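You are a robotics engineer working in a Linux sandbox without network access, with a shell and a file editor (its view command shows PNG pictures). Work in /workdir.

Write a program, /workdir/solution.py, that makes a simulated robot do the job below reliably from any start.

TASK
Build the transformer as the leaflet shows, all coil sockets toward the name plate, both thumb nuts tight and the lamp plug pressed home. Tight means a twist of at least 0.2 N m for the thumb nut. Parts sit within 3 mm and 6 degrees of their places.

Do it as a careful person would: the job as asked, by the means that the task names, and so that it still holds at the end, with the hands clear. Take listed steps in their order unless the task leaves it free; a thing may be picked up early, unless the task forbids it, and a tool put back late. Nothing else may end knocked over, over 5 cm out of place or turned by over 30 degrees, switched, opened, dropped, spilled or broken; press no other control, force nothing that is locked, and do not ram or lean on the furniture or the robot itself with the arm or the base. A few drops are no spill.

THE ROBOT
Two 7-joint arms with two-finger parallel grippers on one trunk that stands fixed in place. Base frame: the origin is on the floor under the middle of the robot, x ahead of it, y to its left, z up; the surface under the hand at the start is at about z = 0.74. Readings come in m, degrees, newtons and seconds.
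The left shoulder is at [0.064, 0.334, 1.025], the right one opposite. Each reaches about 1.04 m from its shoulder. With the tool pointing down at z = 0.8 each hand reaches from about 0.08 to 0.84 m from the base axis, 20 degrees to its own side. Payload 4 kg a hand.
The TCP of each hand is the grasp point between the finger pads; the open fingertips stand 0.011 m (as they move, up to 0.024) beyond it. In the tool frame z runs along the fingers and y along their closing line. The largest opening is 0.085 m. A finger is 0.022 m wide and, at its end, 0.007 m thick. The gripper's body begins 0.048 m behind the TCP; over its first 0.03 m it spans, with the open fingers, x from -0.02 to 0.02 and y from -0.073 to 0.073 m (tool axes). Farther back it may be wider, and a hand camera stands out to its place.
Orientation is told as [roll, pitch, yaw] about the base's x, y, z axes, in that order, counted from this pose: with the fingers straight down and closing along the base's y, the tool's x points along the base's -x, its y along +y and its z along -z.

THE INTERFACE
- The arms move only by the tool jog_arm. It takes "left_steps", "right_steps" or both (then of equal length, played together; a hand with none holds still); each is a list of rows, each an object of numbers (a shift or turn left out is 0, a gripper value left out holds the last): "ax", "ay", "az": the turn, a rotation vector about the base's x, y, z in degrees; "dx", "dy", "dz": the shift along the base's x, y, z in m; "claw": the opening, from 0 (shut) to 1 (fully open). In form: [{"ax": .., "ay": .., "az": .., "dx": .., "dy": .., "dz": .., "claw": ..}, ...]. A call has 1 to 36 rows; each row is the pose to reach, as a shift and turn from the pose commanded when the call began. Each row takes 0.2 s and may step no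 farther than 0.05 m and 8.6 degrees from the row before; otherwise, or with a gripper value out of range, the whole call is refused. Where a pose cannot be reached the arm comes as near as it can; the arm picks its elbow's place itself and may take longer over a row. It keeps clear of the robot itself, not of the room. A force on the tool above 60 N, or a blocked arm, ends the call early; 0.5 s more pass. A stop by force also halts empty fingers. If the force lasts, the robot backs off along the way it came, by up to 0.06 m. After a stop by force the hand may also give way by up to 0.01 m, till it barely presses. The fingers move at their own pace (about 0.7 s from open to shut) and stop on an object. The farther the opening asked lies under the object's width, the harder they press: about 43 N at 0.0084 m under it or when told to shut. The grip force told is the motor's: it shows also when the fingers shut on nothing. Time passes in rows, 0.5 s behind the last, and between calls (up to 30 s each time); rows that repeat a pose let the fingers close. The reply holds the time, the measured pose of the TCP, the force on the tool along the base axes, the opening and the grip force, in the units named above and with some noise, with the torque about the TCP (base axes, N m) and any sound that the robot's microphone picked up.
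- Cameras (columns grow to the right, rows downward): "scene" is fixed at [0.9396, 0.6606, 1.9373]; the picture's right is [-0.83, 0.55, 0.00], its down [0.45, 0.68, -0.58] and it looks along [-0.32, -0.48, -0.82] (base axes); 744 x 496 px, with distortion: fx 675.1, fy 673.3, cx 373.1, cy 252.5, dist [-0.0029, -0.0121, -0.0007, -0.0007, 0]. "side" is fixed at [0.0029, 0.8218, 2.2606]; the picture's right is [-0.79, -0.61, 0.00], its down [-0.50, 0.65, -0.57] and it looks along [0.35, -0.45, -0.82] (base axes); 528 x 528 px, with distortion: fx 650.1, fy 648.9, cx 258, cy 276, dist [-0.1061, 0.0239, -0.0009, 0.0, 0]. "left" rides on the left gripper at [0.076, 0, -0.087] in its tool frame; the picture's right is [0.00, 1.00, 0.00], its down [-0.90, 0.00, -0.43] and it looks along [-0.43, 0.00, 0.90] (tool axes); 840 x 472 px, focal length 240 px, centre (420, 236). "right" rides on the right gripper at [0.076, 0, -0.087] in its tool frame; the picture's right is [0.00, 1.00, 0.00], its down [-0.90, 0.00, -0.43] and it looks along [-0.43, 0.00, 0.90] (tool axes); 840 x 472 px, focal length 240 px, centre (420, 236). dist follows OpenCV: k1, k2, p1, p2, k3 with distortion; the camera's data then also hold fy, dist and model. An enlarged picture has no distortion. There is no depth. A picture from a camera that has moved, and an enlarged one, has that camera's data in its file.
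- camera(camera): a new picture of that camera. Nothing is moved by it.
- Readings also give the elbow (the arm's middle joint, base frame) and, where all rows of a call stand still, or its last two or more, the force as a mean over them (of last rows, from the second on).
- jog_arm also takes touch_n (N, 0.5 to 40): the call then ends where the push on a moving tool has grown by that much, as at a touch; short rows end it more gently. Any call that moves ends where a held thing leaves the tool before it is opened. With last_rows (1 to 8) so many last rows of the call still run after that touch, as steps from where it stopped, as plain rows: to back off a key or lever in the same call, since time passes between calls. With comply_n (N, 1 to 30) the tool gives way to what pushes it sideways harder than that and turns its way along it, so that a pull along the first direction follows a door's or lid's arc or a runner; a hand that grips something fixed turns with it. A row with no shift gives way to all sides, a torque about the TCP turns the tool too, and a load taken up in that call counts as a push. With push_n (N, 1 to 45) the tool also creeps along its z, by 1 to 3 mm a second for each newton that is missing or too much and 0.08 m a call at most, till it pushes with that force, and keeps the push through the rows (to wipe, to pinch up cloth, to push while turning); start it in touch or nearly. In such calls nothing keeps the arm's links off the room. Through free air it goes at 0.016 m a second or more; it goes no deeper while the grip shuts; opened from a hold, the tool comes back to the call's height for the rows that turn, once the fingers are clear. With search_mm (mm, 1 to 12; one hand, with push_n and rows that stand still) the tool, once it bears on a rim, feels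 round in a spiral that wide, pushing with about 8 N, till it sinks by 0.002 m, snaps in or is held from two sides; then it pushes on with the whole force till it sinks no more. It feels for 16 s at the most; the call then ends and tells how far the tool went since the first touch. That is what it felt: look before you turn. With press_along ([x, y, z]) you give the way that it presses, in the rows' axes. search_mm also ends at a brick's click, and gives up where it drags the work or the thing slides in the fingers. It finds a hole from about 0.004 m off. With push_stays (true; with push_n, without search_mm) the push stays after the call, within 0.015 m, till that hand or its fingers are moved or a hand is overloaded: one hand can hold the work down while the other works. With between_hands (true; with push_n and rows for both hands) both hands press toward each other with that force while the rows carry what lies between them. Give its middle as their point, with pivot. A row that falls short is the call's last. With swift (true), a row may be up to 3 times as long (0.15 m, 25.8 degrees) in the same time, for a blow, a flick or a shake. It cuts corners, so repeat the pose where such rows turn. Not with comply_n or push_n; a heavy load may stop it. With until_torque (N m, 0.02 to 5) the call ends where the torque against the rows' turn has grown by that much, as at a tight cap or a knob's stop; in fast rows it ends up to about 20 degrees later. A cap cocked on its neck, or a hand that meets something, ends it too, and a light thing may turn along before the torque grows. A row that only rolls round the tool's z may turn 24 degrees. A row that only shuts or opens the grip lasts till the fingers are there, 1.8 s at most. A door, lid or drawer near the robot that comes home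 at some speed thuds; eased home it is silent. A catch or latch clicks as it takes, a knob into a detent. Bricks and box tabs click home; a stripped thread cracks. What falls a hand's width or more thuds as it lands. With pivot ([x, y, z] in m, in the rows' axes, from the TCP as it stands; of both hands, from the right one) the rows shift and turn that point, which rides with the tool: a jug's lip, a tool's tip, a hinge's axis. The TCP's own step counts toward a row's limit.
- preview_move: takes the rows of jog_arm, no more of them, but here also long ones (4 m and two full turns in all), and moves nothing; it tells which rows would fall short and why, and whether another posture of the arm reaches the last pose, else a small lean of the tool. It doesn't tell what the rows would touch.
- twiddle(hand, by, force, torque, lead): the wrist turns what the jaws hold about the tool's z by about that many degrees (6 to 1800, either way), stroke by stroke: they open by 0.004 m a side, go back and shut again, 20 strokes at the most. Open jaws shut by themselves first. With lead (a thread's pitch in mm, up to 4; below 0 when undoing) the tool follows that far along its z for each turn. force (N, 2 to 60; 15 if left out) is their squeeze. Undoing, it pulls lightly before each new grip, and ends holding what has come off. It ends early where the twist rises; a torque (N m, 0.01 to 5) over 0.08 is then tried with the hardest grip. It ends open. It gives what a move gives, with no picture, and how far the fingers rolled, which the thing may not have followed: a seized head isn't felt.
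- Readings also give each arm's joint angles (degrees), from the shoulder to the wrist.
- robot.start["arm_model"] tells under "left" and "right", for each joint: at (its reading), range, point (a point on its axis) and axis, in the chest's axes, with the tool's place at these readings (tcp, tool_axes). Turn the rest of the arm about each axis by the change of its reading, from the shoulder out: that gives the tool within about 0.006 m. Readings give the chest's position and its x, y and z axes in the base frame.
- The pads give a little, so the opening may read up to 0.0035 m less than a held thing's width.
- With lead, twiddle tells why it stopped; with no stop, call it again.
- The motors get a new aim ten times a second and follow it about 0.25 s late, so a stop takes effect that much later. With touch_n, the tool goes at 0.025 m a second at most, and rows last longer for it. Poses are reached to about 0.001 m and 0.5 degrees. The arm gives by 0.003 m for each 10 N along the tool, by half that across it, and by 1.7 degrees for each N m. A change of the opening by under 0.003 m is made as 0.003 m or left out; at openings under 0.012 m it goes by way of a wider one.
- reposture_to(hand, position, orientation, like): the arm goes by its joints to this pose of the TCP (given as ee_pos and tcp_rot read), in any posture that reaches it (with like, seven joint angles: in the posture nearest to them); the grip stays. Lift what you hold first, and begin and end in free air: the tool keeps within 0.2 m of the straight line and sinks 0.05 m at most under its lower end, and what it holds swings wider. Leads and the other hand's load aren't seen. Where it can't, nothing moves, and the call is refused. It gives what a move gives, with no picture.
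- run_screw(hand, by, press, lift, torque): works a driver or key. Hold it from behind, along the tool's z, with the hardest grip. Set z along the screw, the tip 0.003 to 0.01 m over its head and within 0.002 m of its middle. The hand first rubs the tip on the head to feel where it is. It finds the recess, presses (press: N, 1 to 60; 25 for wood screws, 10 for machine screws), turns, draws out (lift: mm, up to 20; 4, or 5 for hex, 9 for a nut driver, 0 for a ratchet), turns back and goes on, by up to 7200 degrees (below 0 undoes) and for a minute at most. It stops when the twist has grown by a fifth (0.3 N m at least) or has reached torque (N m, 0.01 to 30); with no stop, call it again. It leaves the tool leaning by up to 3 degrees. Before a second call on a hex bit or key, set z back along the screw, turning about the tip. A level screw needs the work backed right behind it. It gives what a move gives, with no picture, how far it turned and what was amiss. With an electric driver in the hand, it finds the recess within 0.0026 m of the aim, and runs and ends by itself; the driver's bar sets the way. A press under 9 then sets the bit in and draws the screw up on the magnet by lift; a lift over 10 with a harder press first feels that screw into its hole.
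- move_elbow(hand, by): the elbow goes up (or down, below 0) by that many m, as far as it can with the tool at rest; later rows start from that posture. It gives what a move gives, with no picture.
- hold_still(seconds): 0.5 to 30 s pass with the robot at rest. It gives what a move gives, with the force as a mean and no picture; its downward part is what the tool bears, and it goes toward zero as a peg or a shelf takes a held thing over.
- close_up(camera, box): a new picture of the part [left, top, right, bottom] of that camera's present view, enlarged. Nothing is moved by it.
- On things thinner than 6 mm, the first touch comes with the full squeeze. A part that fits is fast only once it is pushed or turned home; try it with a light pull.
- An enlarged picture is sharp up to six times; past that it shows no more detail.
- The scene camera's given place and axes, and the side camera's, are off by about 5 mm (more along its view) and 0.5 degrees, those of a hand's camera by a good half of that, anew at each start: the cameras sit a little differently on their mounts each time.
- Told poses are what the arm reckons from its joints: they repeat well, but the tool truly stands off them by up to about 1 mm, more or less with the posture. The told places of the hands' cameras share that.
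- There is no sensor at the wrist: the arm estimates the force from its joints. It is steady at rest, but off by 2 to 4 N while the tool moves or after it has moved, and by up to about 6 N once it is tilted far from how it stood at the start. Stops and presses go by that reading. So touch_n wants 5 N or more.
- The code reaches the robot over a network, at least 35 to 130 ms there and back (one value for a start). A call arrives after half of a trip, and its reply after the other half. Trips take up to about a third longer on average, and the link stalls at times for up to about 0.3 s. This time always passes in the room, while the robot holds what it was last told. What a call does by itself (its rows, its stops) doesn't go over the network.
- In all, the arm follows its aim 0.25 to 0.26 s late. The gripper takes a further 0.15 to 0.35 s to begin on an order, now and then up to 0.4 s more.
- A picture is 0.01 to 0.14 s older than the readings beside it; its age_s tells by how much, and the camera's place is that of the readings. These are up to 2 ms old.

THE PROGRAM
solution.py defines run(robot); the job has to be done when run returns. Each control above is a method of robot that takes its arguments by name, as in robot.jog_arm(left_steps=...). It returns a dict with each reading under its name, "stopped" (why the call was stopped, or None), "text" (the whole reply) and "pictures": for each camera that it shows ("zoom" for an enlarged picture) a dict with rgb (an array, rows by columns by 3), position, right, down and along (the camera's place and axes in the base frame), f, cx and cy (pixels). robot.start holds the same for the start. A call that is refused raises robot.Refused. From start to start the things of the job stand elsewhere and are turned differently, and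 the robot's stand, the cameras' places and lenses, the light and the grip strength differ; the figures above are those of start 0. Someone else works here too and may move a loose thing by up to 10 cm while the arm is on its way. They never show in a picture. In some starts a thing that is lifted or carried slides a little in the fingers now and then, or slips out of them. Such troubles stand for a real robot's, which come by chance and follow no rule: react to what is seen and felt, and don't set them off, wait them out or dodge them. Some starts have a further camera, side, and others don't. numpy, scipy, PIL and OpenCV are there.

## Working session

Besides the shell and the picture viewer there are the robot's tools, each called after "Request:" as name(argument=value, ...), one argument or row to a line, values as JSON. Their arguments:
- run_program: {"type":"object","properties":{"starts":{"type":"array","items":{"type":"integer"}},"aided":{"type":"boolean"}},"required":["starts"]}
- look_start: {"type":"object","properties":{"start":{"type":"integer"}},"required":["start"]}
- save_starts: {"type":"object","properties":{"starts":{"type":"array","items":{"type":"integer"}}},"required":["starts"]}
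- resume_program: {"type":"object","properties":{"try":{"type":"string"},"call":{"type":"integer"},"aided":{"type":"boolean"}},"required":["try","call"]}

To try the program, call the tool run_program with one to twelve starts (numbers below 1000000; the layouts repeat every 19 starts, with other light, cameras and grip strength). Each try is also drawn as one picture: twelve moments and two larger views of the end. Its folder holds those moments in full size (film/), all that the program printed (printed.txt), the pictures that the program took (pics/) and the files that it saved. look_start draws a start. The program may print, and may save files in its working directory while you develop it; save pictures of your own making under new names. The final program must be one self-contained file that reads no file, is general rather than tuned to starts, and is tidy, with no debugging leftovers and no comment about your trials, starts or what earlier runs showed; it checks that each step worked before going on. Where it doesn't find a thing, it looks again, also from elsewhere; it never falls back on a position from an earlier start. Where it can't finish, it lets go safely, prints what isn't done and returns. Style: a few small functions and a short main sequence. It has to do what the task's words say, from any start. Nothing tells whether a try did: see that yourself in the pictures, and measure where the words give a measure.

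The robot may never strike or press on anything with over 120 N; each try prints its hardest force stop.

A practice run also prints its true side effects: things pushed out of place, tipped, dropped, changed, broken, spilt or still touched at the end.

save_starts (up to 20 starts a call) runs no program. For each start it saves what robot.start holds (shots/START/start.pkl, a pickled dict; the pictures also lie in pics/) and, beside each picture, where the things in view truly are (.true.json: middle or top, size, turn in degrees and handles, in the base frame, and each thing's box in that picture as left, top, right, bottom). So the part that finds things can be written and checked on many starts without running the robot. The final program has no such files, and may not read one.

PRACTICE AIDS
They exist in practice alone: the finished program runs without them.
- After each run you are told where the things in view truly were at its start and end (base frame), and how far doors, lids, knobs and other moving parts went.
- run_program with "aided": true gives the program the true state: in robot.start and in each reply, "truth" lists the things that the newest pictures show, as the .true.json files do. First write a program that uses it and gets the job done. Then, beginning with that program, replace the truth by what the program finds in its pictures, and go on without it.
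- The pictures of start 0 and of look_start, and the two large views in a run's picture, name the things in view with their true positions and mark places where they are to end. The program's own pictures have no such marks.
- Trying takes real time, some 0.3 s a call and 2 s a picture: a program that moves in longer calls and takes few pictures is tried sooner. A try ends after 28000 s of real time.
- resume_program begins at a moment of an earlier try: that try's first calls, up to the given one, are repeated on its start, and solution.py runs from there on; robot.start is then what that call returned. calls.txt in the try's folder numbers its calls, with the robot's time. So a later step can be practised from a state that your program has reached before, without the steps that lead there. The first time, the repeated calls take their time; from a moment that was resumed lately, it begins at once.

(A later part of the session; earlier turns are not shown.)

```bash
cd /workdir; cat dev/build.sh; dev/build.sh; wc -l solution.py; tail -5 solution.py; grep -n "truth\|open(" solution.py; cat dev/drop.py; cat dev/log.py
```

```text
#!/bin/bash
cd /workdir; cat src/*.py > solution.py; cp solution.py dev/sol.py
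for f in "$@"; do cat dev/$f.py >> solution.py; done
python3 -c "import ast;ast.parse(open('solution.py').read())"
1298 solution.py
        for name in STEPS:
            persist(bench, name)
    except Setback as setback:
        print(f"{setback}; not done:", ", ".join(name for name in STEPS if name not in bench.built))
    withdraw(bench)

# ---- dev: let parts go on the way, mostly near the base
_DROP={}; _RNG=[None]; _ARMED=[None]
_hover=hover
def hover(b,name,seat):
    if _RNG[0] is None: _RNG[0]=np.random.default_rng(int(b.arms[0].wide['rgb'].astype(int).sum())%100000+_SEED)
    if name not in _DROP:
        _DROP[name]=1
        if _RNG[0].random()<_P: _ARMED[0]=b
    return _hover(b,name,seat)
_follow=Arm.follow
def follow(self,poses,gap=None):
    b=_ARMED[0]
    if b is None or b.held[1].arm is not self: return _follow(self,poses,gap)
    _ARMED[0]=None; rng=_RNG[0]
    loc=np.array([carry(inv(self.base),p[:3,3]) for p in poses])
    near=np.flatnonzero((abs(loc[:,0]+.007)<.075)&(abs(loc[:,1])<.125))
    k=int(rng.choice(near)) if len(near) and rng.random()<.85 else int(rng.integers(len(poses)))
    k=max(k-2,1); w=b.held[1].width
    if k>22: _follow(self,poses[:k-8],gap); poses=poses[k-8:]; k=8
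    start=self.pose; rows=[]
    for i,p in enumerate(poses[:k+4]+poses[:k+4][-1:]*3):
        m=np.r_[p[:3,3]-start[:3,3],turn_of(p@inv(start))]; rows.append(dict(zip(("dx","dy","dz","ax","ay","az"),m.tolist())))
        if i>=k: rows[-1]['claw']=min(1,(w+.015)/OPEN)
    log('DROP',b.held[0],'at',(carry(inv(self.base),poses[min(k+2,len(poses)-1)][:3,3])*1000).round())
    self.call('jog_arm',**{self.name+'_steps':rows}); self.set_gap(min(OPEN,w+.015))
    raise Setback('dev drop')
Arm.follow=follow
_P=0.45; _SEED=0


# ---- dev logging
import pickle, time, json, warnings; warnings.simplefilter("ignore")
np.set_printoptions(precision=2,suppress=True,linewidth=220)
_LOG=open('log.txt','w'); _N=[0]; _T0=time.time(); _SAVE=[True]
def log(*a):
    print(*a,file=_LOG,flush=True)
def ps(T): return f"{(T[:3,3]*1000).round(1)} {Rotation.from_matrix(T[:3,:3]).as_euler('xyz',degrees=True).round(2)}"
def tp(T): return ps(T@DOWN)
_call=Arm.call
def call(self,control,**k):
    r=_call(self,control,**k); _N[0]+=1
    rows=k.get(self.name+'_steps'); opt={a:b for a,b in k.items() if not a.endswith('_steps') and a not in('like','position','orientation')}
    extra=[l for l in self.state['text'].split('\n') if not l.startswith(('t:','left_','right_','chest','left joints','right joints','stops so far'))]
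    log(f"  #{_N[0]} t{self.state['t']} {self.name[0]} {control[:4]}{len(rows) if rows else ''} {opt or ''} -> {tp(self.pose)} F{self.read('ft_force')} M{self.read('moment')} g{self.gap*1000:.1f}/{self.read('finger_force')} q{self.read('joint angles').round().astype(int).tolist()} L{self.leeway(self.read('elbow')):.2f}",*[e[:150] for e in extra],'|S' if r else '')
    return r
Arm.call=call
_look=Arm.look
def look(self,points=None):
    v=_look(self,points); _N[0]+=1; v.n=_N[0]; log(f"  #{_N[0]} look {self.name} f={v.f:.0f}"); return v
Arm.look=look
def overlay(sight,x,img=None):
    view,shape,place,covers=sight; pose,eye=place(x),view.pose[:3,3]
    img=np.ascontiguousarray(view.rgb[:,:,::-1].astype(np.uint8)) if img is None else img
    seen=np.flatnonzero(shape.seen_from(carry(inv(pose),eye)))
    for cover,at in covers: seen=seen[~cover.hides(carry(inv(at)@pose,shape.points[seen]),carry(inv(at),eye))]
    for u in view.pixels(carry(pose,shape.points[seen])):
        if abs(u).max()<5000: cv2.circle(img,(int(round(u[0]*8)),int(round(u[1]*8))),7,(255,0,255),-1,cv2.LINE_AA,3)
    return img
def sname(shape):
    for n,v in globals().items():
        if v is shape or isinstance(v,Kind) and v.shape is shape: return n
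    return 'X'
_fit=fit; _BEST={}
def fit(sights,spread):
    t=time.time(); x,q=_fit(sights,spread)
    if _QUIET[0]: return x,q
    log(f"     fit {'+'.join(sname(s.shape) for s in sights)} q={q:.2f} x={x} n={len(gather(sights,x,0.5)[0])} {time.time()-t:.1f}s")
    for s in sights:
        key=f"f{getattr(s.view,'n',0):03d}_{sname(s.shape)}"
        if _SAVE[0] and q>=_BEST.get(key,0)-0.03: _BEST[key]=q; cv2.imwrite(key+'.jpg',overlay(s,x),[1,90])
    return x,q

_plan=plan; _D=[0]
def plan(bench,name,pose,rests):
    t=time.time(); _D[0]+=1
    try: r=_plan(bench,name,pose,rests)
    finally: _D[0]-=1
    if not _D[0]: log(f"   plan {name} at {ps(pose)}:",r and f"{r[0].arm.name} w{r[0].width*1000:.0f} {tp(r[0].pose)} -> {tp(r[1]@inv(r[0].hold))}",f"{time.time()-t:.1f}s")
    return r
_fp=find_parts
def find_parts(bench,arm,views,sought=None):
    pickle.dump([(v.rgb.astype(np.uint8),v.f,v.centre,v.hand,v.pose) for v in views]+[arm.base,bench.leaflet,bench.built,sought],open(f'survey{_N[0]}.pkl','wb')); _fp(bench,arm,views,sought)
    log('   found',{n[:7]:(carry(p,STEPS[n].kind.shape.middle)*1000).round().astype(int).tolist() for n,p in bench.loose.items()})

def print(*a,file=None,flush=False,_p=print):
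    if file is None: _p('>>',*a,file=_LOG,flush=True)
    _p(*a,file=file,flush=flush)
_REC=[]
_fit_pose=fit_pose
def fit_pose(views,shape,pose,spread,covers=(),axes=LEVEL):
    r=_fit_pose(views,shape,pose,spread,covers,axes); view=views[0]
    _REC.append(dict(n=view.n,f=view.f,centre=view.centre,hand=view.hand,pose=view.pose,gap=view.gap,shape=sname(shape),guess=pose,spread=spread,covers=[(sname(s),p) for s,p in covers],axes=axes,result=tuple(r),
        more=[dict(n=v.n,f=v.f,centre=v.centre,hand=v.hand,pose=v.pose,gap=v.gap) for v in views[1:]]))
    _ALL.append(r); return r
_ALL=[]; _best_fit=best_fit; _QUIET=[0]
def best_fit(views,shape,guesses,spread,covers=(),axes=LEVEL):
    _ALL.clear(); _QUIET[0]=1; t=time.time()
    try: r=_best_fit(views,shape,guesses,spread,covers,axes)
    finally: _QUIET[0]=0
    other=max([f.evidence for f in _ALL if apart(f.pose,r.pose)[1]>20 or apart(f.pose,r.pose)[0]>.003],default=-999)
    k=[i for i,f in enumerate(_ALL) if f is r][0]
    log(f"     best {sname(shape)} of {len(guesses)} #{k} q={r.quality:.2f} e={r.evidence:.0f}/{other:.0f} {ps(r.pose)} d={(carry(r.pose,shape.middle)-carry(guesses[0],shape.middle))*1000} {time.time()-t:.1f}s")
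    for v in views: cv2.imwrite(f"f{v.n:03d}_{sname(shape)}.jpg",overlay(Sight(v,shape,lambda x:axes@r.pose,[v.fingers,*covers]),0),[1,90])
    pickle.dump(_REC,open('fits.pkl','wb')); return r
_look2=Arm.look
def look(self,points=None):
    v=_look2(self,points); v.gap=self.gap; cv2.imwrite(f'v{v.n:03d}.png',v.rgb[:,:,::-1].astype(np.uint8),[16,1]); return v
Arm.look=look
def checkpoint(b):
    d=dict(arms=[{k:v for k,v in vars(a).items() if k!='robot'} for a in b.arms],bench={k:v for k,v in vars(b).items() if k not in('arms','held')},n=_N[0],
           held=b.held and (b.held[0],b.arms.index(b.held[1].arm),tuple(b.held[1][1:])))
    pickle.dump(d,open(f'ck{_N[0]}.pkl','wb')); log('checkpoint',_N[0])
def restore(robot):
    d=pickle.loads(_CK); b=Bench.__new__(Bench); vars(b).update(d['bench']); b.arms=[]; _N[0]=d['n']
    for v in d['arms']:
        a=Arm.__new__(Arm); vars(a).update(v); a.robot=robot; b.arms.append(a)
        if a.name+'_ee_pos' in robot.start: a.state=robot.start
    b.held=d['held'] and (d['held'][0],Grasp(b.arms[d['held'][1]],*d['held'][2]))
    return b

_bi=build_in
def build_in(b,n):
    log('==',n); checkpoint(b); _bi(b,n); log('built',n,ps(b.built[n]))
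_sis=see_in_seat
def see_in_seat(b,a,n):
    r=_sis(b,a,n); log('   in seat',ps(inv(seat_of(n))@r)); return r

_Bench_init=Bench.__init__; _TR={}
def _binit(self,robot):
    class Spy:
        Refused=robot.Refused; start=robot.start
        def __getattr__(s,k):
            def f(**a):
                r=getattr(robot,k)(**a)
                for t in r.get('truth') or []:
                    if isinstance(t,dict):
                        key=t['name']; val=(tuple(round(c*1000) for c in t.get('centre',())),t.get('yaw'),tuple(round(c*1000) for c in t.get('size',())))
                        if val not in _TR.setdefault(key,set()): _TR[key].add(val); log('       truth',key,*val,{k:v for k,v in t.items() if k not in('name','centre','yaw','size','box')} or '')
                return r
            return f
    _Bench_init(self,Spy())
Bench.__init__=_binit
```

Request:
run_program(
  starts=[68,69,70,71,72,73,74,75,76,77,78,79],
)

```text
start 68: the program ran to its end; ended at 1094 s after 319 calls; force stops 0; side effects: none; picture: runs/024_start68/film.png
truly, at the start (base frame, m): horseshoe core middle [0.722, 0.388, 0.776], turned -81.0 degrees; red coil middle [0.664, 0.124, 0.764], turned -164.0 degrees; green coil middle [0.418, -0.245, 0.752], turned 156.0 degrees; yellow coil middle [0.546, -0.166, 0.752], turned 151.0 degrees; iron yoke middle [0.542, 0.292, 0.75], turned -76.0 degrees; clamp bar middle [0.355, -0.026, 0.745], turned 169.0 degrees; thumb nut middle [0.508, 0.176, 0.747], turned -35.0 degrees; thumb nut middle [0.704, -0.248, 0.747], turned -162.0 degrees; lamp plug middle [0.695, -0.034, 0.749], turned 132.0 degrees
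truly, at the end (base frame, m): horseshoe core middle [0.585, 0.04, 0.788], turned -90.0 degrees; red coil middle [0.582, 0.076, 0.796], turned -90.0 degrees; green coil middle [0.582, 0.005, 0.784], turned -90.0 degrees; yellow coil middle [0.571, 0.006, 0.808], turned -89.0 degrees; iron yoke middle [0.585, 0.04, 0.834], turned -90.0 degrees; clamp bar middle [0.585, 0.04, 0.849], turned 90.0 degrees; thumb nut middle [0.585, 0.122, 0.861], turned -129.0 degrees; thumb nut middle [0.585, -0.042, 0.861], turned -143.0 degrees; lamp plug middle [0.545, 0.005, 0.831], turned 91.0 degrees; blue resistor middle [0.487, 0.657, 0.765], turned -90.0 degrees; white link plug middle [0.549, 0.657, 0.765], turned -90.0 degrees
yellow coil: the yellow coil isn't in the fingers

start 69: the program ran to its end; ended at 1246 s after 391 calls; force stops 0; side effects: none; picture: runs/024_start69/film.png
truly, at the start (base frame, m): horseshoe core middle [0.707, 0.256, 0.776], turned -76.0 degrees; red coil middle [0.754, 0.108, 0.764], turned 175.0 degrees; green coil middle [0.775, -0.086, 0.752], turned 141.0 degrees; yellow coil middle [0.871, -0.236, 0.752], turned 175.0 degrees; iron yoke middle [0.708, 0.432, 0.75], turned 167.0 degrees; clamp bar middle [0.436, 0.062, 0.745], turned -127.0 degrees; thumb nut middle [0.761, 0.177, 0.747], turned 10.0 degrees; thumb nut middle [0.595, -0.159, 0.747], turned -96.0 degrees; lamp plug middle [0.551, 0.017, 0.749], turned -154.0 degrees; lamp holder middle [0.69, -0.24, 0.75], turned -90.0 degrees
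truly, at the end (base frame, m): horseshoe core middle [0.635, 0.04, 0.788], turned 90.0 degrees; red coil middle [0.631, 0.075, 0.796], turned -90.0 degrees; green coil middle [0.632, 0.005, 0.784], turned -90.0 degrees; yellow coil middle [0.621, 0.005, 0.808], turned -89.0 degrees; iron yoke middle [0.635, 0.04, 0.834], turned -90.0 degrees; clamp bar middle [0.636, 0.04, 0.849], turned 90.0 degrees; thumb nut middle [0.635, -0.042, 0.861], turned -94.0 degrees; thumb nut middle [0.635, 0.122, 0.861], turned -137.0 degrees; lamp plug middle [0.596, 0.005, 0.831], turned 91.0 degrees; blue resistor middle [0.537, 0.657, 0.765], turned -90.0 degrees
core: the left hand didn't get through: stopped in row 7 (left hand): the held thing left the tool; the commanded pose is now the measured one
yoke: the left hand didn't get through: stopped in row 3 (left hand): the held thing left the tool; the commanded pose is now the measured one

start 70: the program ran to its end; ended at 1074 s after 306 calls; force stops 0; side effects: none; picture: runs/024_start70/film.png
truly, at the start (base frame, m): horseshoe core middle [0.468, 0.226, 0.776], turned -73.0 degrees; red coil middle [0.703, 0.385, 0.764], turned 29.0 degrees; green coil middle [0.594, -0.18, 0.752], turned 59.0 degrees; yellow coil middle [0.692, -0.168, 0.752], turned -10.0 degrees; iron yoke middle [0.773, 0.23, 0.75], turned -43.0 degrees; clamp bar middle [0.409, -0.124, 0.745], turned 50.0 degrees; thumb nut middle [0.627, 0.23, 0.747], turned -105.0 degrees; thumb nut middle [0.703, -0.292, 0.747], turned -9.0 degrees; lamp plug middle [0.507, -0.296, 0.749], turned 178.0 degrees; lamp holder middle [0.64, -0.29, 0.75], turned -90.0 degrees
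truly, at the end (base frame, m): horseshoe core middle [0.585, -0.01, 0.788], turned -90.0 degrees; red coil middle [0.581, 0.025, 0.796], turned -90.0 degrees; green coil middle [0.582, -0.045, 0.784], turned -90.0 degrees; yellow coil middle [0.571, -0.045, 0.808], turned -91.0 degrees; iron yoke middle [0.585, -0.011, 0.834], turned -90.0 degrees; clamp bar middle [0.584, -0.01, 0.849], turned -90.0 degrees; thumb nut middle [0.585, 0.072, 0.861], turned 163.0 degrees; thumb nut middle [0.585, -0.092, 0.861], turned 20.0 degrees; lamp plug middle [0.546, -0.045, 0.831], turned 89.0 degrees; blue resistor middle [0.487, 0.607, 0.765], turned -90.0 degrees; white link plug middle [0.549, 0.607, 0.765], turned -90.0 degrees; black transistor middle [0.611, 0.609, 0.765], turned -90.0 degrees
green coil: the green coil isn't in the fingers

start 71: the program ran to its end; ended at 1006 s after 301 calls; force stops 0; side effects: none; picture: runs/024_start71/film.png
truly, at the start (base frame, m): horseshoe core middle [0.752, 0.191, 0.776], turned 116.0 degrees; red coil middle [0.546, 0.374, 0.764], turned 42.0 degrees; green coil middle [0.461, -0.22, 0.752], turned -1.0 degrees; yellow coil middle [0.748, -0.054, 0.752], turned -7.0 degrees; iron yoke middle [0.425, 0.129, 0.75], turned -175.0 degrees; clamp bar middle [0.512, 0.073, 0.745], turned -89.0 degrees; thumb nut middle [0.553, 0.258, 0.747], turned 62.0 degrees; thumb nut middle [0.85, -0.228, 0.747], turned -74.0 degrees; lamp plug middle [0.402, -0.001, 0.749], turned -113.0 degrees; lamp holder middle [0.69, -0.24, 0.75], turned -90.0 degrees
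truly, at the end (base frame, m): horseshoe core middle [0.635, 0.04, 0.788], turned 90.0 degrees; red coil middle [0.631, 0.075, 0.796], turned -90.0 degrees; green coil middle [0.632, 0.005, 0.784], turned -90.0 degrees; yellow coil middle [0.621, 0.005, 0.808], turned -88.0 degrees; iron yoke middle [0.635, 0.04, 0.834], turned -90.0 degrees; clamp bar middle [0.635, 0.039, 0.849], turned 90.0 degrees; thumb nut middle [0.635, 0.122, 0.861], turned 26.0 degrees; thumb nut middle [0.635, -0.042, 0.861], turned -69.0 degrees; lamp plug middle [0.595, 0.004, 0.831], turned 92.0 degrees; blue resistor middle [0.537, 0.657, 0.765], turned -90.0 degrees

start 72: the program ran to its end; ended at 1610 s after 536 calls; force stops 0; side effects: none; picture: runs/024_start72/film.png
truly, at the start (base frame, m): horseshoe core middle [0.687, 0.189, 0.776], turned -55.0 degrees; red coil middle [0.549, 0.211, 0.764], turned -111.0 degrees; green coil middle [0.714, -0.028, 0.752], turned -77.0 degrees; yellow coil middle [0.601, -0.414, 0.752], turned 25.0 degrees; iron yoke middle [0.418, 0.062, 0.75], turned 89.0 degrees; clamp bar middle [0.479, 0.049, 0.745], turned 77.0 degrees; thumb nut middle [0.683, 0.083, 0.747], turned 173.0 degrees; thumb nut middle [0.561, -0.181, 0.747], turned 15.0 degrees; lamp plug middle [0.439, -0.175, 0.749], turned -11.0 degrees; lamp holder middle [0.64, -0.29, 0.75], turned -90.0 degrees
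truly, at the end (base frame, m): horseshoe core middle [0.585, -0.01, 0.788], turned 90.0 degrees; red coil middle [0.582, 0.025, 0.796], turned -90.0 degrees; green coil middle [0.582, -0.045, 0.784], turned -90.0 degrees; yellow coil middle [0.571, -0.044, 0.808], turned -90.0 degrees; iron yoke middle [0.585, -0.009, 0.834], turned -90.0 degrees; clamp bar middle [0.585, -0.009, 0.849], turned -90.0 degrees; thumb nut middle [0.585, -0.092, 0.861], turned 80.0 degrees; thumb nut middle [0.585, 0.072, 0.861], turned -71.0 degrees; lamp plug middle [0.545, -0.044, 0.831], turned 91.0 degrees; blue resistor middle [0.487, 0.607, 0.765], turned -90.0 degrees; white link plug middle [0.549, 0.607, 0.765], turned -90.0 degrees; black transistor middle [0.611, 0.609, 0.765], turned -90.0 degrees; parts holder middle [0.58, 0.64, 0.75], turned -90.0 degrees
core: the left hand didn't get through: stopped in row 5 (left hand): the held thing left the tool; the commanded pose is now the measured one
core: the core isn't seen in its place
core: the core isn't seen in its place
core: the core isn't in the fingers
core: the core isn't seen in the fingers
core: the core isn't seen in its place
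yellow coil: the right hand didn't get through: stopped in row 8 (right hand): the held thing left the tool; the commanded pose is now the measured one
yoke: the yoke isn't in the fingers

start 73: the program ran to its end; ended at 984 s after 283 calls; force stops 0; side effects: none; picture: runs/024_start73/film.png
truly, at the start (base frame, m): horseshoe core middle [0.523, 0.122, 0.776], turned -83.0 degrees; red coil middle [0.6, 0.143, 0.764], turned -51.0 degrees; green coil middle [0.718, -0.026, 0.752], turned -18.0 degrees; yellow coil middle [0.482, -0.216, 0.752], turned -20.0 degrees; iron yoke middle [0.413, 0.119, 0.75], turned -168.0 degrees; clamp bar middle [0.342, -0.06, 0.745], turned 46.0 degrees; thumb nut middle [0.707, 0.088, 0.747], turned 158.0 degrees; thumb nut middle [0.475, -0.297, 0.747], turned 34.0 degrees; lamp plug middle [0.736, -0.375, 0.749], turned -4.0 degrees; lamp holder middle [0.64, -0.34, 0.75], turned -90.0 degrees
truly, at the end (base frame, m): horseshoe core middle [0.585, -0.06, 0.788], turned -90.0 degrees; red coil middle [0.581, -0.025, 0.796], turned -90.0 degrees; green coil middle [0.582, -0.095, 0.784], turned -90.0 degrees; yellow coil middle [0.571, -0.095, 0.808], turned -91.0 degrees; iron yoke middle [0.585, -0.06, 0.834], turned 90.0 degrees; clamp bar middle [0.585, -0.059, 0.849], turned -90.0 degrees; thumb nut middle [0.585, 0.022, 0.861], turned 64.0 degrees; thumb nut middle [0.585, -0.142, 0.861], turned 44.0 degrees; lamp plug middle [0.545, -0.095, 0.831], turned 89.0 degrees; blue resistor middle [0.487, 0.557, 0.765], turned -90.0 degrees; white link plug middle [0.549, 0.557, 0.765], turned -90.0 degrees; black transistor middle [0.611, 0.559, 0.765], turned -90.0 degrees; parts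 holder middle [0.58, 0.59, 0.75], turned -90.0 degrees

start 74: the program ran to its end; ended at 1014 s after 284 calls; force stops 0; side effects: none; picture: runs/024_start74/film.png
truly, at the start (base frame, m): horseshoe core middle [0.655, 0.07, 0.776], turned 76.0 degrees; red coil middle [0.348, 0.218, 0.764], turned -47.0 degrees; green coil middle [0.647, -0.112, 0.752], turned -87.0 degrees; yellow coil middle [0.71, -0.248, 0.752], turned 19.0 degrees; iron yoke middle [0.519, 0.345, 0.75], turned 33.0 degrees; clamp bar middle [0.41, 0.073, 0.745], turned 72.0 degrees; thumb nut middle [0.606, 0.355, 0.747], turned 74.0 degrees; thumb nut middle [0.433, -0.074, 0.747], turned -19.0 degrees; lamp plug middle [0.726, -0.105, 0.749], turned 165.0 degrees; lamp holder middle [0.64, -0.24, 0.75], turned -90.0 degrees
truly, at the end (base frame, m): horseshoe core middle [0.585, 0.04, 0.788], turned -90.0 degrees; red coil middle [0.582, 0.076, 0.796], turned -90.0 degrees; green coil middle [0.582, 0.006, 0.784], turned -90.0 degrees; yellow coil middle [0.571, 0.006, 0.808], turned -91.0 degrees; iron yoke middle [0.586, 0.04, 0.834], turned -90.0 degrees; clamp bar middle [0.584, 0.04, 0.849], turned -90.0 degrees; thumb nut middle [0.585, 0.122, 0.861], turned -34.0 degrees; thumb nut middle [0.585, -0.042, 0.861], turned -118.0 degrees; lamp plug middle [0.545, 0.006, 0.831], turned 89.0 degrees; blue resistor middle [0.487, 0.657, 0.765], turned -90.0 degrees; white link plug middle [0.549, 0.657, 0.765], turned -90.0 degrees

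start 75: the program ran to its end; ended at 959 s after 278 calls; force stops 0; side effects: none; picture: runs/024_start75/film.png
truly, at the start (base frame, m): horseshoe core middle [0.669, 0.197, 0.776], turned -129.0 degrees; red coil middle [0.628, 0.3, 0.764], turned 36.0 degrees; green coil middle [0.63, -0.209, 0.752], turned -125.0 degrees; yellow coil middle [0.483, -0.011, 0.752], turned -9.0 degrees; iron yoke middle [0.499, 0.116, 0.75], turned -71.0 degrees; clamp bar middle [0.752, 0.03, 0.745], turned 104.0 degrees; thumb nut middle [0.436, 0.281, 0.747], turned -60.0 degrees; thumb nut middle [0.434, -0.211, 0.747], turned -25.0 degrees; lamp plug middle [0.496, -0.136, 0.749], turned -131.0 degrees; blue resistor middle [0.537, 0.607, 0.765], turned -90.0 degrees; white link plug middle [0.599, 0.607, 0.765], turned -90.0 degrees
truly, at the end (base frame, m): horseshoe core middle [0.635, -0.01, 0.788], turned 90.0 degrees; red coil middle [0.632, 0.025, 0.796], turned -90.0 degrees; green coil middle [0.632, -0.044, 0.784], turned -90.0 degrees; yellow coil middle [0.621, -0.045, 0.808], turned -89.0 degrees; iron yoke middle [0.635, -0.009, 0.834], turned -90.0 degrees; clamp bar middle [0.635, -0.011, 0.849], turned 90.0 degrees; thumb nut middle [0.635, 0.072, 0.861], turned -170.0 degrees; thumb nut middle [0.635, -0.092, 0.861], turned -14.0 degrees; lamp plug middle [0.595, -0.045, 0.831], turned 91.0 degrees; blue resistor middle [0.537, 0.607, 0.765], turned -90.0 degrees; white link plug middle [0.599, 0.607, 0.765], turned -90.0 degrees

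start 76: the program ran to its end; ended at 1086 s after 312 calls; force stops 0; side effects: none; picture: runs/024_start76/film.png
truly, at the start (base frame, m): horseshoe core middle [0.739, 0.243, 0.776], turned -174.0 degrees; red coil middle [0.715, 0.154, 0.764], turned 140.0 degrees; green coil middle [0.755, 0.05, 0.752], turned 74.0 degrees; yellow coil middle [0.597, -0.187, 0.752], turned 168.0 degrees; iron yoke middle [0.522, 0.334, 0.75], turned 81.0 degrees; clamp bar middle [0.448, 0.048, 0.745], turned -152.0 degrees; thumb nut middle [0.613, 0.269, 0.747], turned -151.0 degrees; thumb nut middle [0.608, -0.269, 0.747], turned 101.0 degrees; lamp plug middle [0.437, -0.134, 0.749], turned -129.0 degrees
truly, at the end (base frame, m): horseshoe core middle [0.635, -0.01, 0.788], turned 90.0 degrees; red coil middle [0.632, 0.024, 0.796], turned -90.0 degrees; green coil middle [0.632, -0.046, 0.784], turned -90.0 degrees; yellow coil middle [0.621, -0.045, 0.808], turned -88.0 degrees; iron yoke middle [0.636, -0.011, 0.834], turned -90.0 degrees; clamp bar middle [0.636, -0.011, 0.849], turned 90.0 degrees; thumb nut middle [0.635, 0.072, 0.861], turned 132.0 degrees; thumb nut middle [0.635, -0.092, 0.861], turned 111.0 degrees; lamp plug middle [0.596, -0.046, 0.831], turned 92.0 degrees; blue resistor middle [0.537, 0.607, 0.765], turned -90.0 degrees; white link plug middle [0.599, 0.607, 0.765], turned -90.0 degrees
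red coil: the left hand didn't get through: stopped in row 10 (left hand): the held thing left the tool; the commanded pose is now the measured one

start 77: the program ran to its end; ended at 986 s after 278 calls; force stops 0; side effects: none; picture: runs/024_start77/film.png
truly, at the start (base frame, m): horseshoe core middle [0.771, 0.247, 0.776], turned -102.0 degrees; red coil middle [0.734, -0.102, 0.764], turned 105.0 degrees; green coil middle [0.666, -0.333, 0.752], turned -83.0 degrees; yellow coil middle [0.555, -0.224, 0.752], turned -178.0 degrees; iron yoke middle [0.571, 0.213, 0.75], turned -70.0 degrees; clamp bar middle [0.419, 0.047, 0.745], turned 41.0 degrees; thumb nut middle [0.73, 0.414, 0.747], turned -146.0 degrees; thumb nut middle [0.771, 0.071, 0.747], turned -164.0 degrees; lamp plug middle [0.66, -0.102, 0.749], turned 27.0 degrees; lamp holder middle [0.69, -0.24, 0.75], turned -90.0 degrees
truly, at the end (base frame, m): horseshoe core middle [0.635, 0.04, 0.788], turned 90.0 degrees; red coil middle [0.631, 0.075, 0.796], turned -90.0 degrees; green coil middle [0.633, 0.005, 0.784], turned -90.0 degrees; yellow coil middle [0.621, 0.005, 0.808], turned -89.0 degrees; iron yoke middle [0.635, 0.04, 0.834], turned -90.0 degrees; clamp bar middle [0.636, 0.041, 0.849], turned -90.0 degrees; thumb nut middle [0.635, 0.122, 0.861], turned 131.0 degrees; thumb nut middle [0.635, -0.042, 0.861], turned 121.0 degrees; lamp plug middle [0.596, 0.005, 0.831], turned 91.0 degrees; blue resistor middle [0.537, 0.657, 0.765], turned -90.0 degrees

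start 78: the program ran to its end; ended at 1154 s after 378 calls; force stops 0; side effects: none; picture: runs/024_start78/film.png
truly, at the start (base frame, m): horseshoe core middle [0.611, 0.287, 0.776], turned -110.0 degrees; red coil middle [0.761, 0.161, 0.764], turned -90.0 degrees; green coil middle [0.364, -0.095, 0.752], turned 73.0 degrees; yellow coil middle [0.558, -0.379, 0.752], turned 26.0 degrees; iron yoke middle [0.717, -0.173, 0.75], turned -136.0 degrees; clamp bar middle [0.483, 0.069, 0.745], turned 37.0 degrees; thumb nut middle [0.543, 0.175, 0.747], turned 176.0 degrees; thumb nut middle [0.526, -0.288, 0.747], turned 155.0 degrees; lamp plug middle [0.371, -0.244, 0.749], turned -58.0 degrees; blue resistor middle [0.487, 0.507, 0.765], turned -90.0 degrees; white link plug middle [0.549, 0.507, 0.765], turned -90.0 degrees; black transistor middle [0.611, 0.509, 0.765], turned -90.0 degrees; parts holder middle [0.58, 0.54, 0.75], turned -90.0 degrees
truly, at the end (base frame, m): horseshoe core middle [0.585, -0.11, 0.788], turned 90.0 degrees; red coil middle [0.582, -0.075, 0.796], turned -90.0 degrees; green coil middle [0.582, -0.145, 0.784], turned -90.0 degrees; yellow coil middle [0.571, -0.145, 0.808], turned -91.0 degrees; iron yoke middle [0.585, -0.111, 0.834], turned -90.0 degrees; clamp bar middle [0.585, -0.11, 0.849], turned 90.0 degrees; thumb nut middle [0.585, -0.028, 0.861], turned 71.0 degrees; thumb nut middle [0.585, -0.192, 0.861], turned 137.0 degrees; lamp plug middle [0.545, -0.144, 0.831], turned 89.0 degrees; blue resistor middle [0.487, 0.507, 0.765], turned -90.0 degrees; white link plug middle [0.549, 0.507, 0.765], turned -90.0 degrees; parts holder middle [0.58, 0.54, 0.75], turned -90.0 degrees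; black transistor middle [0.611, 0.509, 0.765], turned -90.0 degrees
clamp bar: the clamp bar isn't in the fingers
lamp plug: the left hand didn't get through: it fell short

start 79: the program ran to its end; ended at 1096 s after 344 calls; force stops 0; side effects: none; picture: runs/024_start79/film.png
truly, at the start (base frame, m): horseshoe core middle [0.671, -0.087, 0.776], turned -94.0 degrees; red coil middle [0.549, 0.117, 0.764], turned 151.0 degrees; green coil middle [0.554, -0.244, 0.752], turned -156.0 degrees; yellow coil middle [0.437, -0.186, 0.752], turned 104.0 degrees; iron yoke middle [0.629, 0.293, 0.75], turned 34.0 degrees; clamp bar middle [0.373, 0.118, 0.745], turned -31.0 degrees; thumb nut middle [0.727, 0.103, 0.747], turned 115.0 degrees; thumb nut middle [0.462, -0.076, 0.747], turned -100.0 degrees; lamp plug middle [0.624, -0.471, 0.749], turned -176.0 degrees
truly, at the end (base frame, m): horseshoe core middle [0.585, -0.06, 0.788], turned -90.0 degrees; red coil middle [0.582, -0.024, 0.796], turned -90.0 degrees; green coil middle [0.582, -0.094, 0.784], turned -90.0 degrees; yellow coil middle [0.571, -0.094, 0.808], turned -90.0 degrees; iron yoke middle [0.585, -0.06, 0.834], turned -90.0 degrees; clamp bar middle [0.586, -0.059, 0.849], turned -90.0 degrees; thumb nut middle [0.585, 0.022, 0.861], turned -44.0 degrees; thumb nut middle [0.585, -0.142, 0.861], turned -95.0 degrees; lamp plug middle [0.546, -0.094, 0.831], turned 90.0 degrees; blue resistor middle [0.487, 0.557, 0.765], turned -90.0 degrees; white link plug middle [0.549, 0.557, 0.765], turned -90.0 degrees; black transistor middle [0.611, 0.559, 0.765], turned -90.0 degrees; parts holder middle [0.58, 0.59, 0.75], turned -90.0 degrees
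left nut: the left nut isn't in the fingers
```

```bash
cd /workdir; cp solution.py /tmp/solution_024.py; ls runs/024_start72 | head; for d in runs/024_start*; do echo $d $(grep -c twiddle $d/calls.txt); done; tail -5 runs/024_start72/calls.txt | cut -c1-300; grep -n twiddle runs/024_start72/calls.txt | cut -c1-400
```

```text
calls.txt
film
film.png
pics
printed.txt
solution.py
runs/024_start68 6
runs/024_start69 6
runs/024_start70 6
runs/024_start71 6
runs/024_start72 6
runs/024_start73 6
runs/024_start74 6
runs/024_start75 6
runs/024_start76 6
runs/024_start77 6
runs/024_start78 6
runs/024_start79 6
532 1601.0 s jog_arm
533 1601.8 s jog_arm
534 1601.9 s close_up
535 1607.6 s jog_arm
536 1610.0 s jog_arm
447:447 1132.0 s twiddle
448:448 1192.2 s twiddle
449:449 1244.4 s twiddle
475:475 1365.8 s twiddle
476:476 1428.6 s twiddle
477:477 1482.7 s twiddle
```

View /workdir/runs/024_start72/film.png

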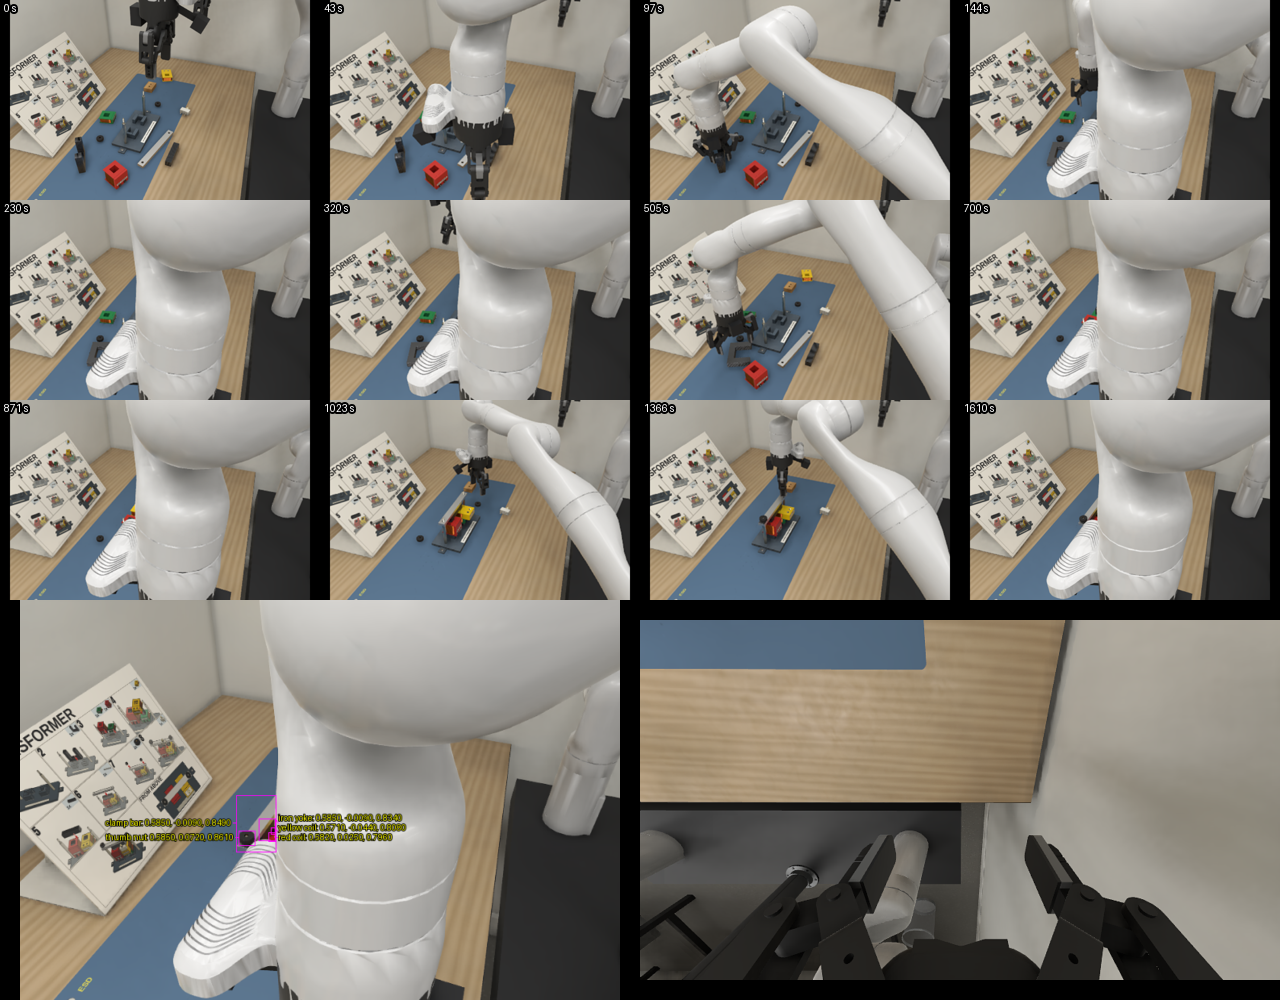

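```bash
cd /workdir; cat dev/ed.py; cat dev/sum.sh; cat dev/story.sh; cat dev/replay.py; cat dev/mont.py
mkdir -p backup; cp -r src backup/src_024; cp solution.py backup/solution_024.py; du -sh runs; df -h . | tail -1
```

```text
def sub(f,a,b,n=1):
    f='/workdir/'+f; s=open(f).read(); assert s.count(a)==n,(f,a,s.count(a)); open(f,'w').write(s.replace(a,b))
def between(f,a,b,new):
    f='/workdir/'+f; s=open(f).read(); i=s.index(a); j=s.index(b,i) if b else len(s); open(f,'w').write(s[:i]+new+s[j:])
G,K,V,A,B,PL,W='src/1_geometry.py src/2_kit.py src/3_vision.py src/4_arm.py src/5_bench.py src/6_plan.py src/7_work.py'.split()
#!/bin/bash
for d in /workdir/runs/$1_*; do echo "--- $(basename $d) $(grep -E '^  #.* t[0-9]' $d/log.txt | tail -1 | cut -d' ' -f3-4) built $(grep -c '^built' $d/log.txt)"; grep -E "^>>|\|S" $d/log.txt | grep -v "torque asked" | sed -E 's/ q\[[^]]*\]//; s/ M\[[^]]*\]//; s/the force on the tool changed.*/touch/' | cut -c1-${2:-230}; done
#!/bin/bash
# story.sh dir from-pattern n
awk -v p="$2" '$0~p{f=1} f' /workdir/runs/$1/log.txt | grep -E "^DROP|^>>|best |plan |touch_n|push_n|truth ($4)|in seat|^built|^==" | sed -E "s/ q\[[^]]*\]//; s/ M\[[^]]*\]//; s/; the commanded.*//; s/ +/ /g; s/\[ /[/g; s/ d=\[.*//; s/'foot_top_z': //; s/\([0-9, ]+\) \{/{/; s/ stopped in.*/ STOP/; s/ L[-0-9.]+//" | cut -c1-170 | head -$3
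import pickle,sys,glob,time,collections,numpy as np,cv2
def load(subs=()):
    src=''.join(open(f).read() for f in sorted(glob.glob('/workdir/src/*.py')))
    for a,b in subs:
        assert a in src,a; src=src.replace(a,b)
    g={'__name__':'sol'}; exec(src,g); return g
def records(pat):
    for d in sorted(glob.glob('/workdir/runs/'+pat)):
        try: R=pickle.load(open(d+'/fits.pkl','rb'))
        except FileNotFoundError: continue
        for r in R: r['dir']=d; yield r
_V={}
def view(g,r):
    key=(r['dir'],r['n'])
    if _V.get('k')!=key:
        T=r['hand']@g['CAMERA']; pic=dict(rgb=cv2.imread(f"{r['dir']}/v{r['n']:03d}.png")[:,:,::-1],f=r['f'],cx=r['centre'][0]+.5,cy=r['centre'][1]+.5,position=T[:3,3],right=T[:3,0],down=T[:3,1],along=T[:3,2])
        _V['k']=key; _V['pic']=pic
    return g['View'](_V['pic'],np.linalg.inv(r['hand'])@r['pose'],r['gap'])
def shape(g,n): s=g[n]; return s.shape if hasattr(s,'colour') else s
def refit(g,r,guess=None,spread=None):
    return g['fit_pose']([view(g,r)],shape(g,r['shape']),r['guess'] if guess is None else guess,r['spread'] if spread is None else spread,[(shape(g,n),p) for n,p in r['covers']],r['axes'])
def delta(g,r,pose,guess=None):
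    guess=r['guess'] if guess is None else guess
    m=np.r_[shape(g,r['shape']).middle,1]; return np.r_[(pose@m-guess@m)[:3]*1000,g['turn_of'](pose@np.linalg.inv(guess))]
import sys
from PIL import Image
# mont.py out cols [r] files...
out=sys.argv[1]; cols=int(sys.argv[2]); fs=sys.argv[3:]; rot=False; sc=1.0
if fs[0]=='r': rot=True; fs=fs[1:]
if fs[0].startswith('s='): sc=float(fs[0][2:]); fs=fs[1:]
ims=[Image.open(f).convert('RGB') for f in fs]
if rot: ims=[i.rotate(180) for i in ims]
if sc!=1: ims=[i.resize((int(i.width*sc),int(i.height*sc)),Image.LANCZOS) for i in ims]
w=max(i.width for i in ims); h=max(i.height for i in ims)
W=Image.new('RGB',(w*cols,h*((len(ims)+cols-1)//cols)))
for j,im in enumerate(ims): W.paste(im,((j%cols)*w,(j//cols)*h))
W.save(out)
10G	runs
/dev/vda        252G   12G   70G  15% /
```

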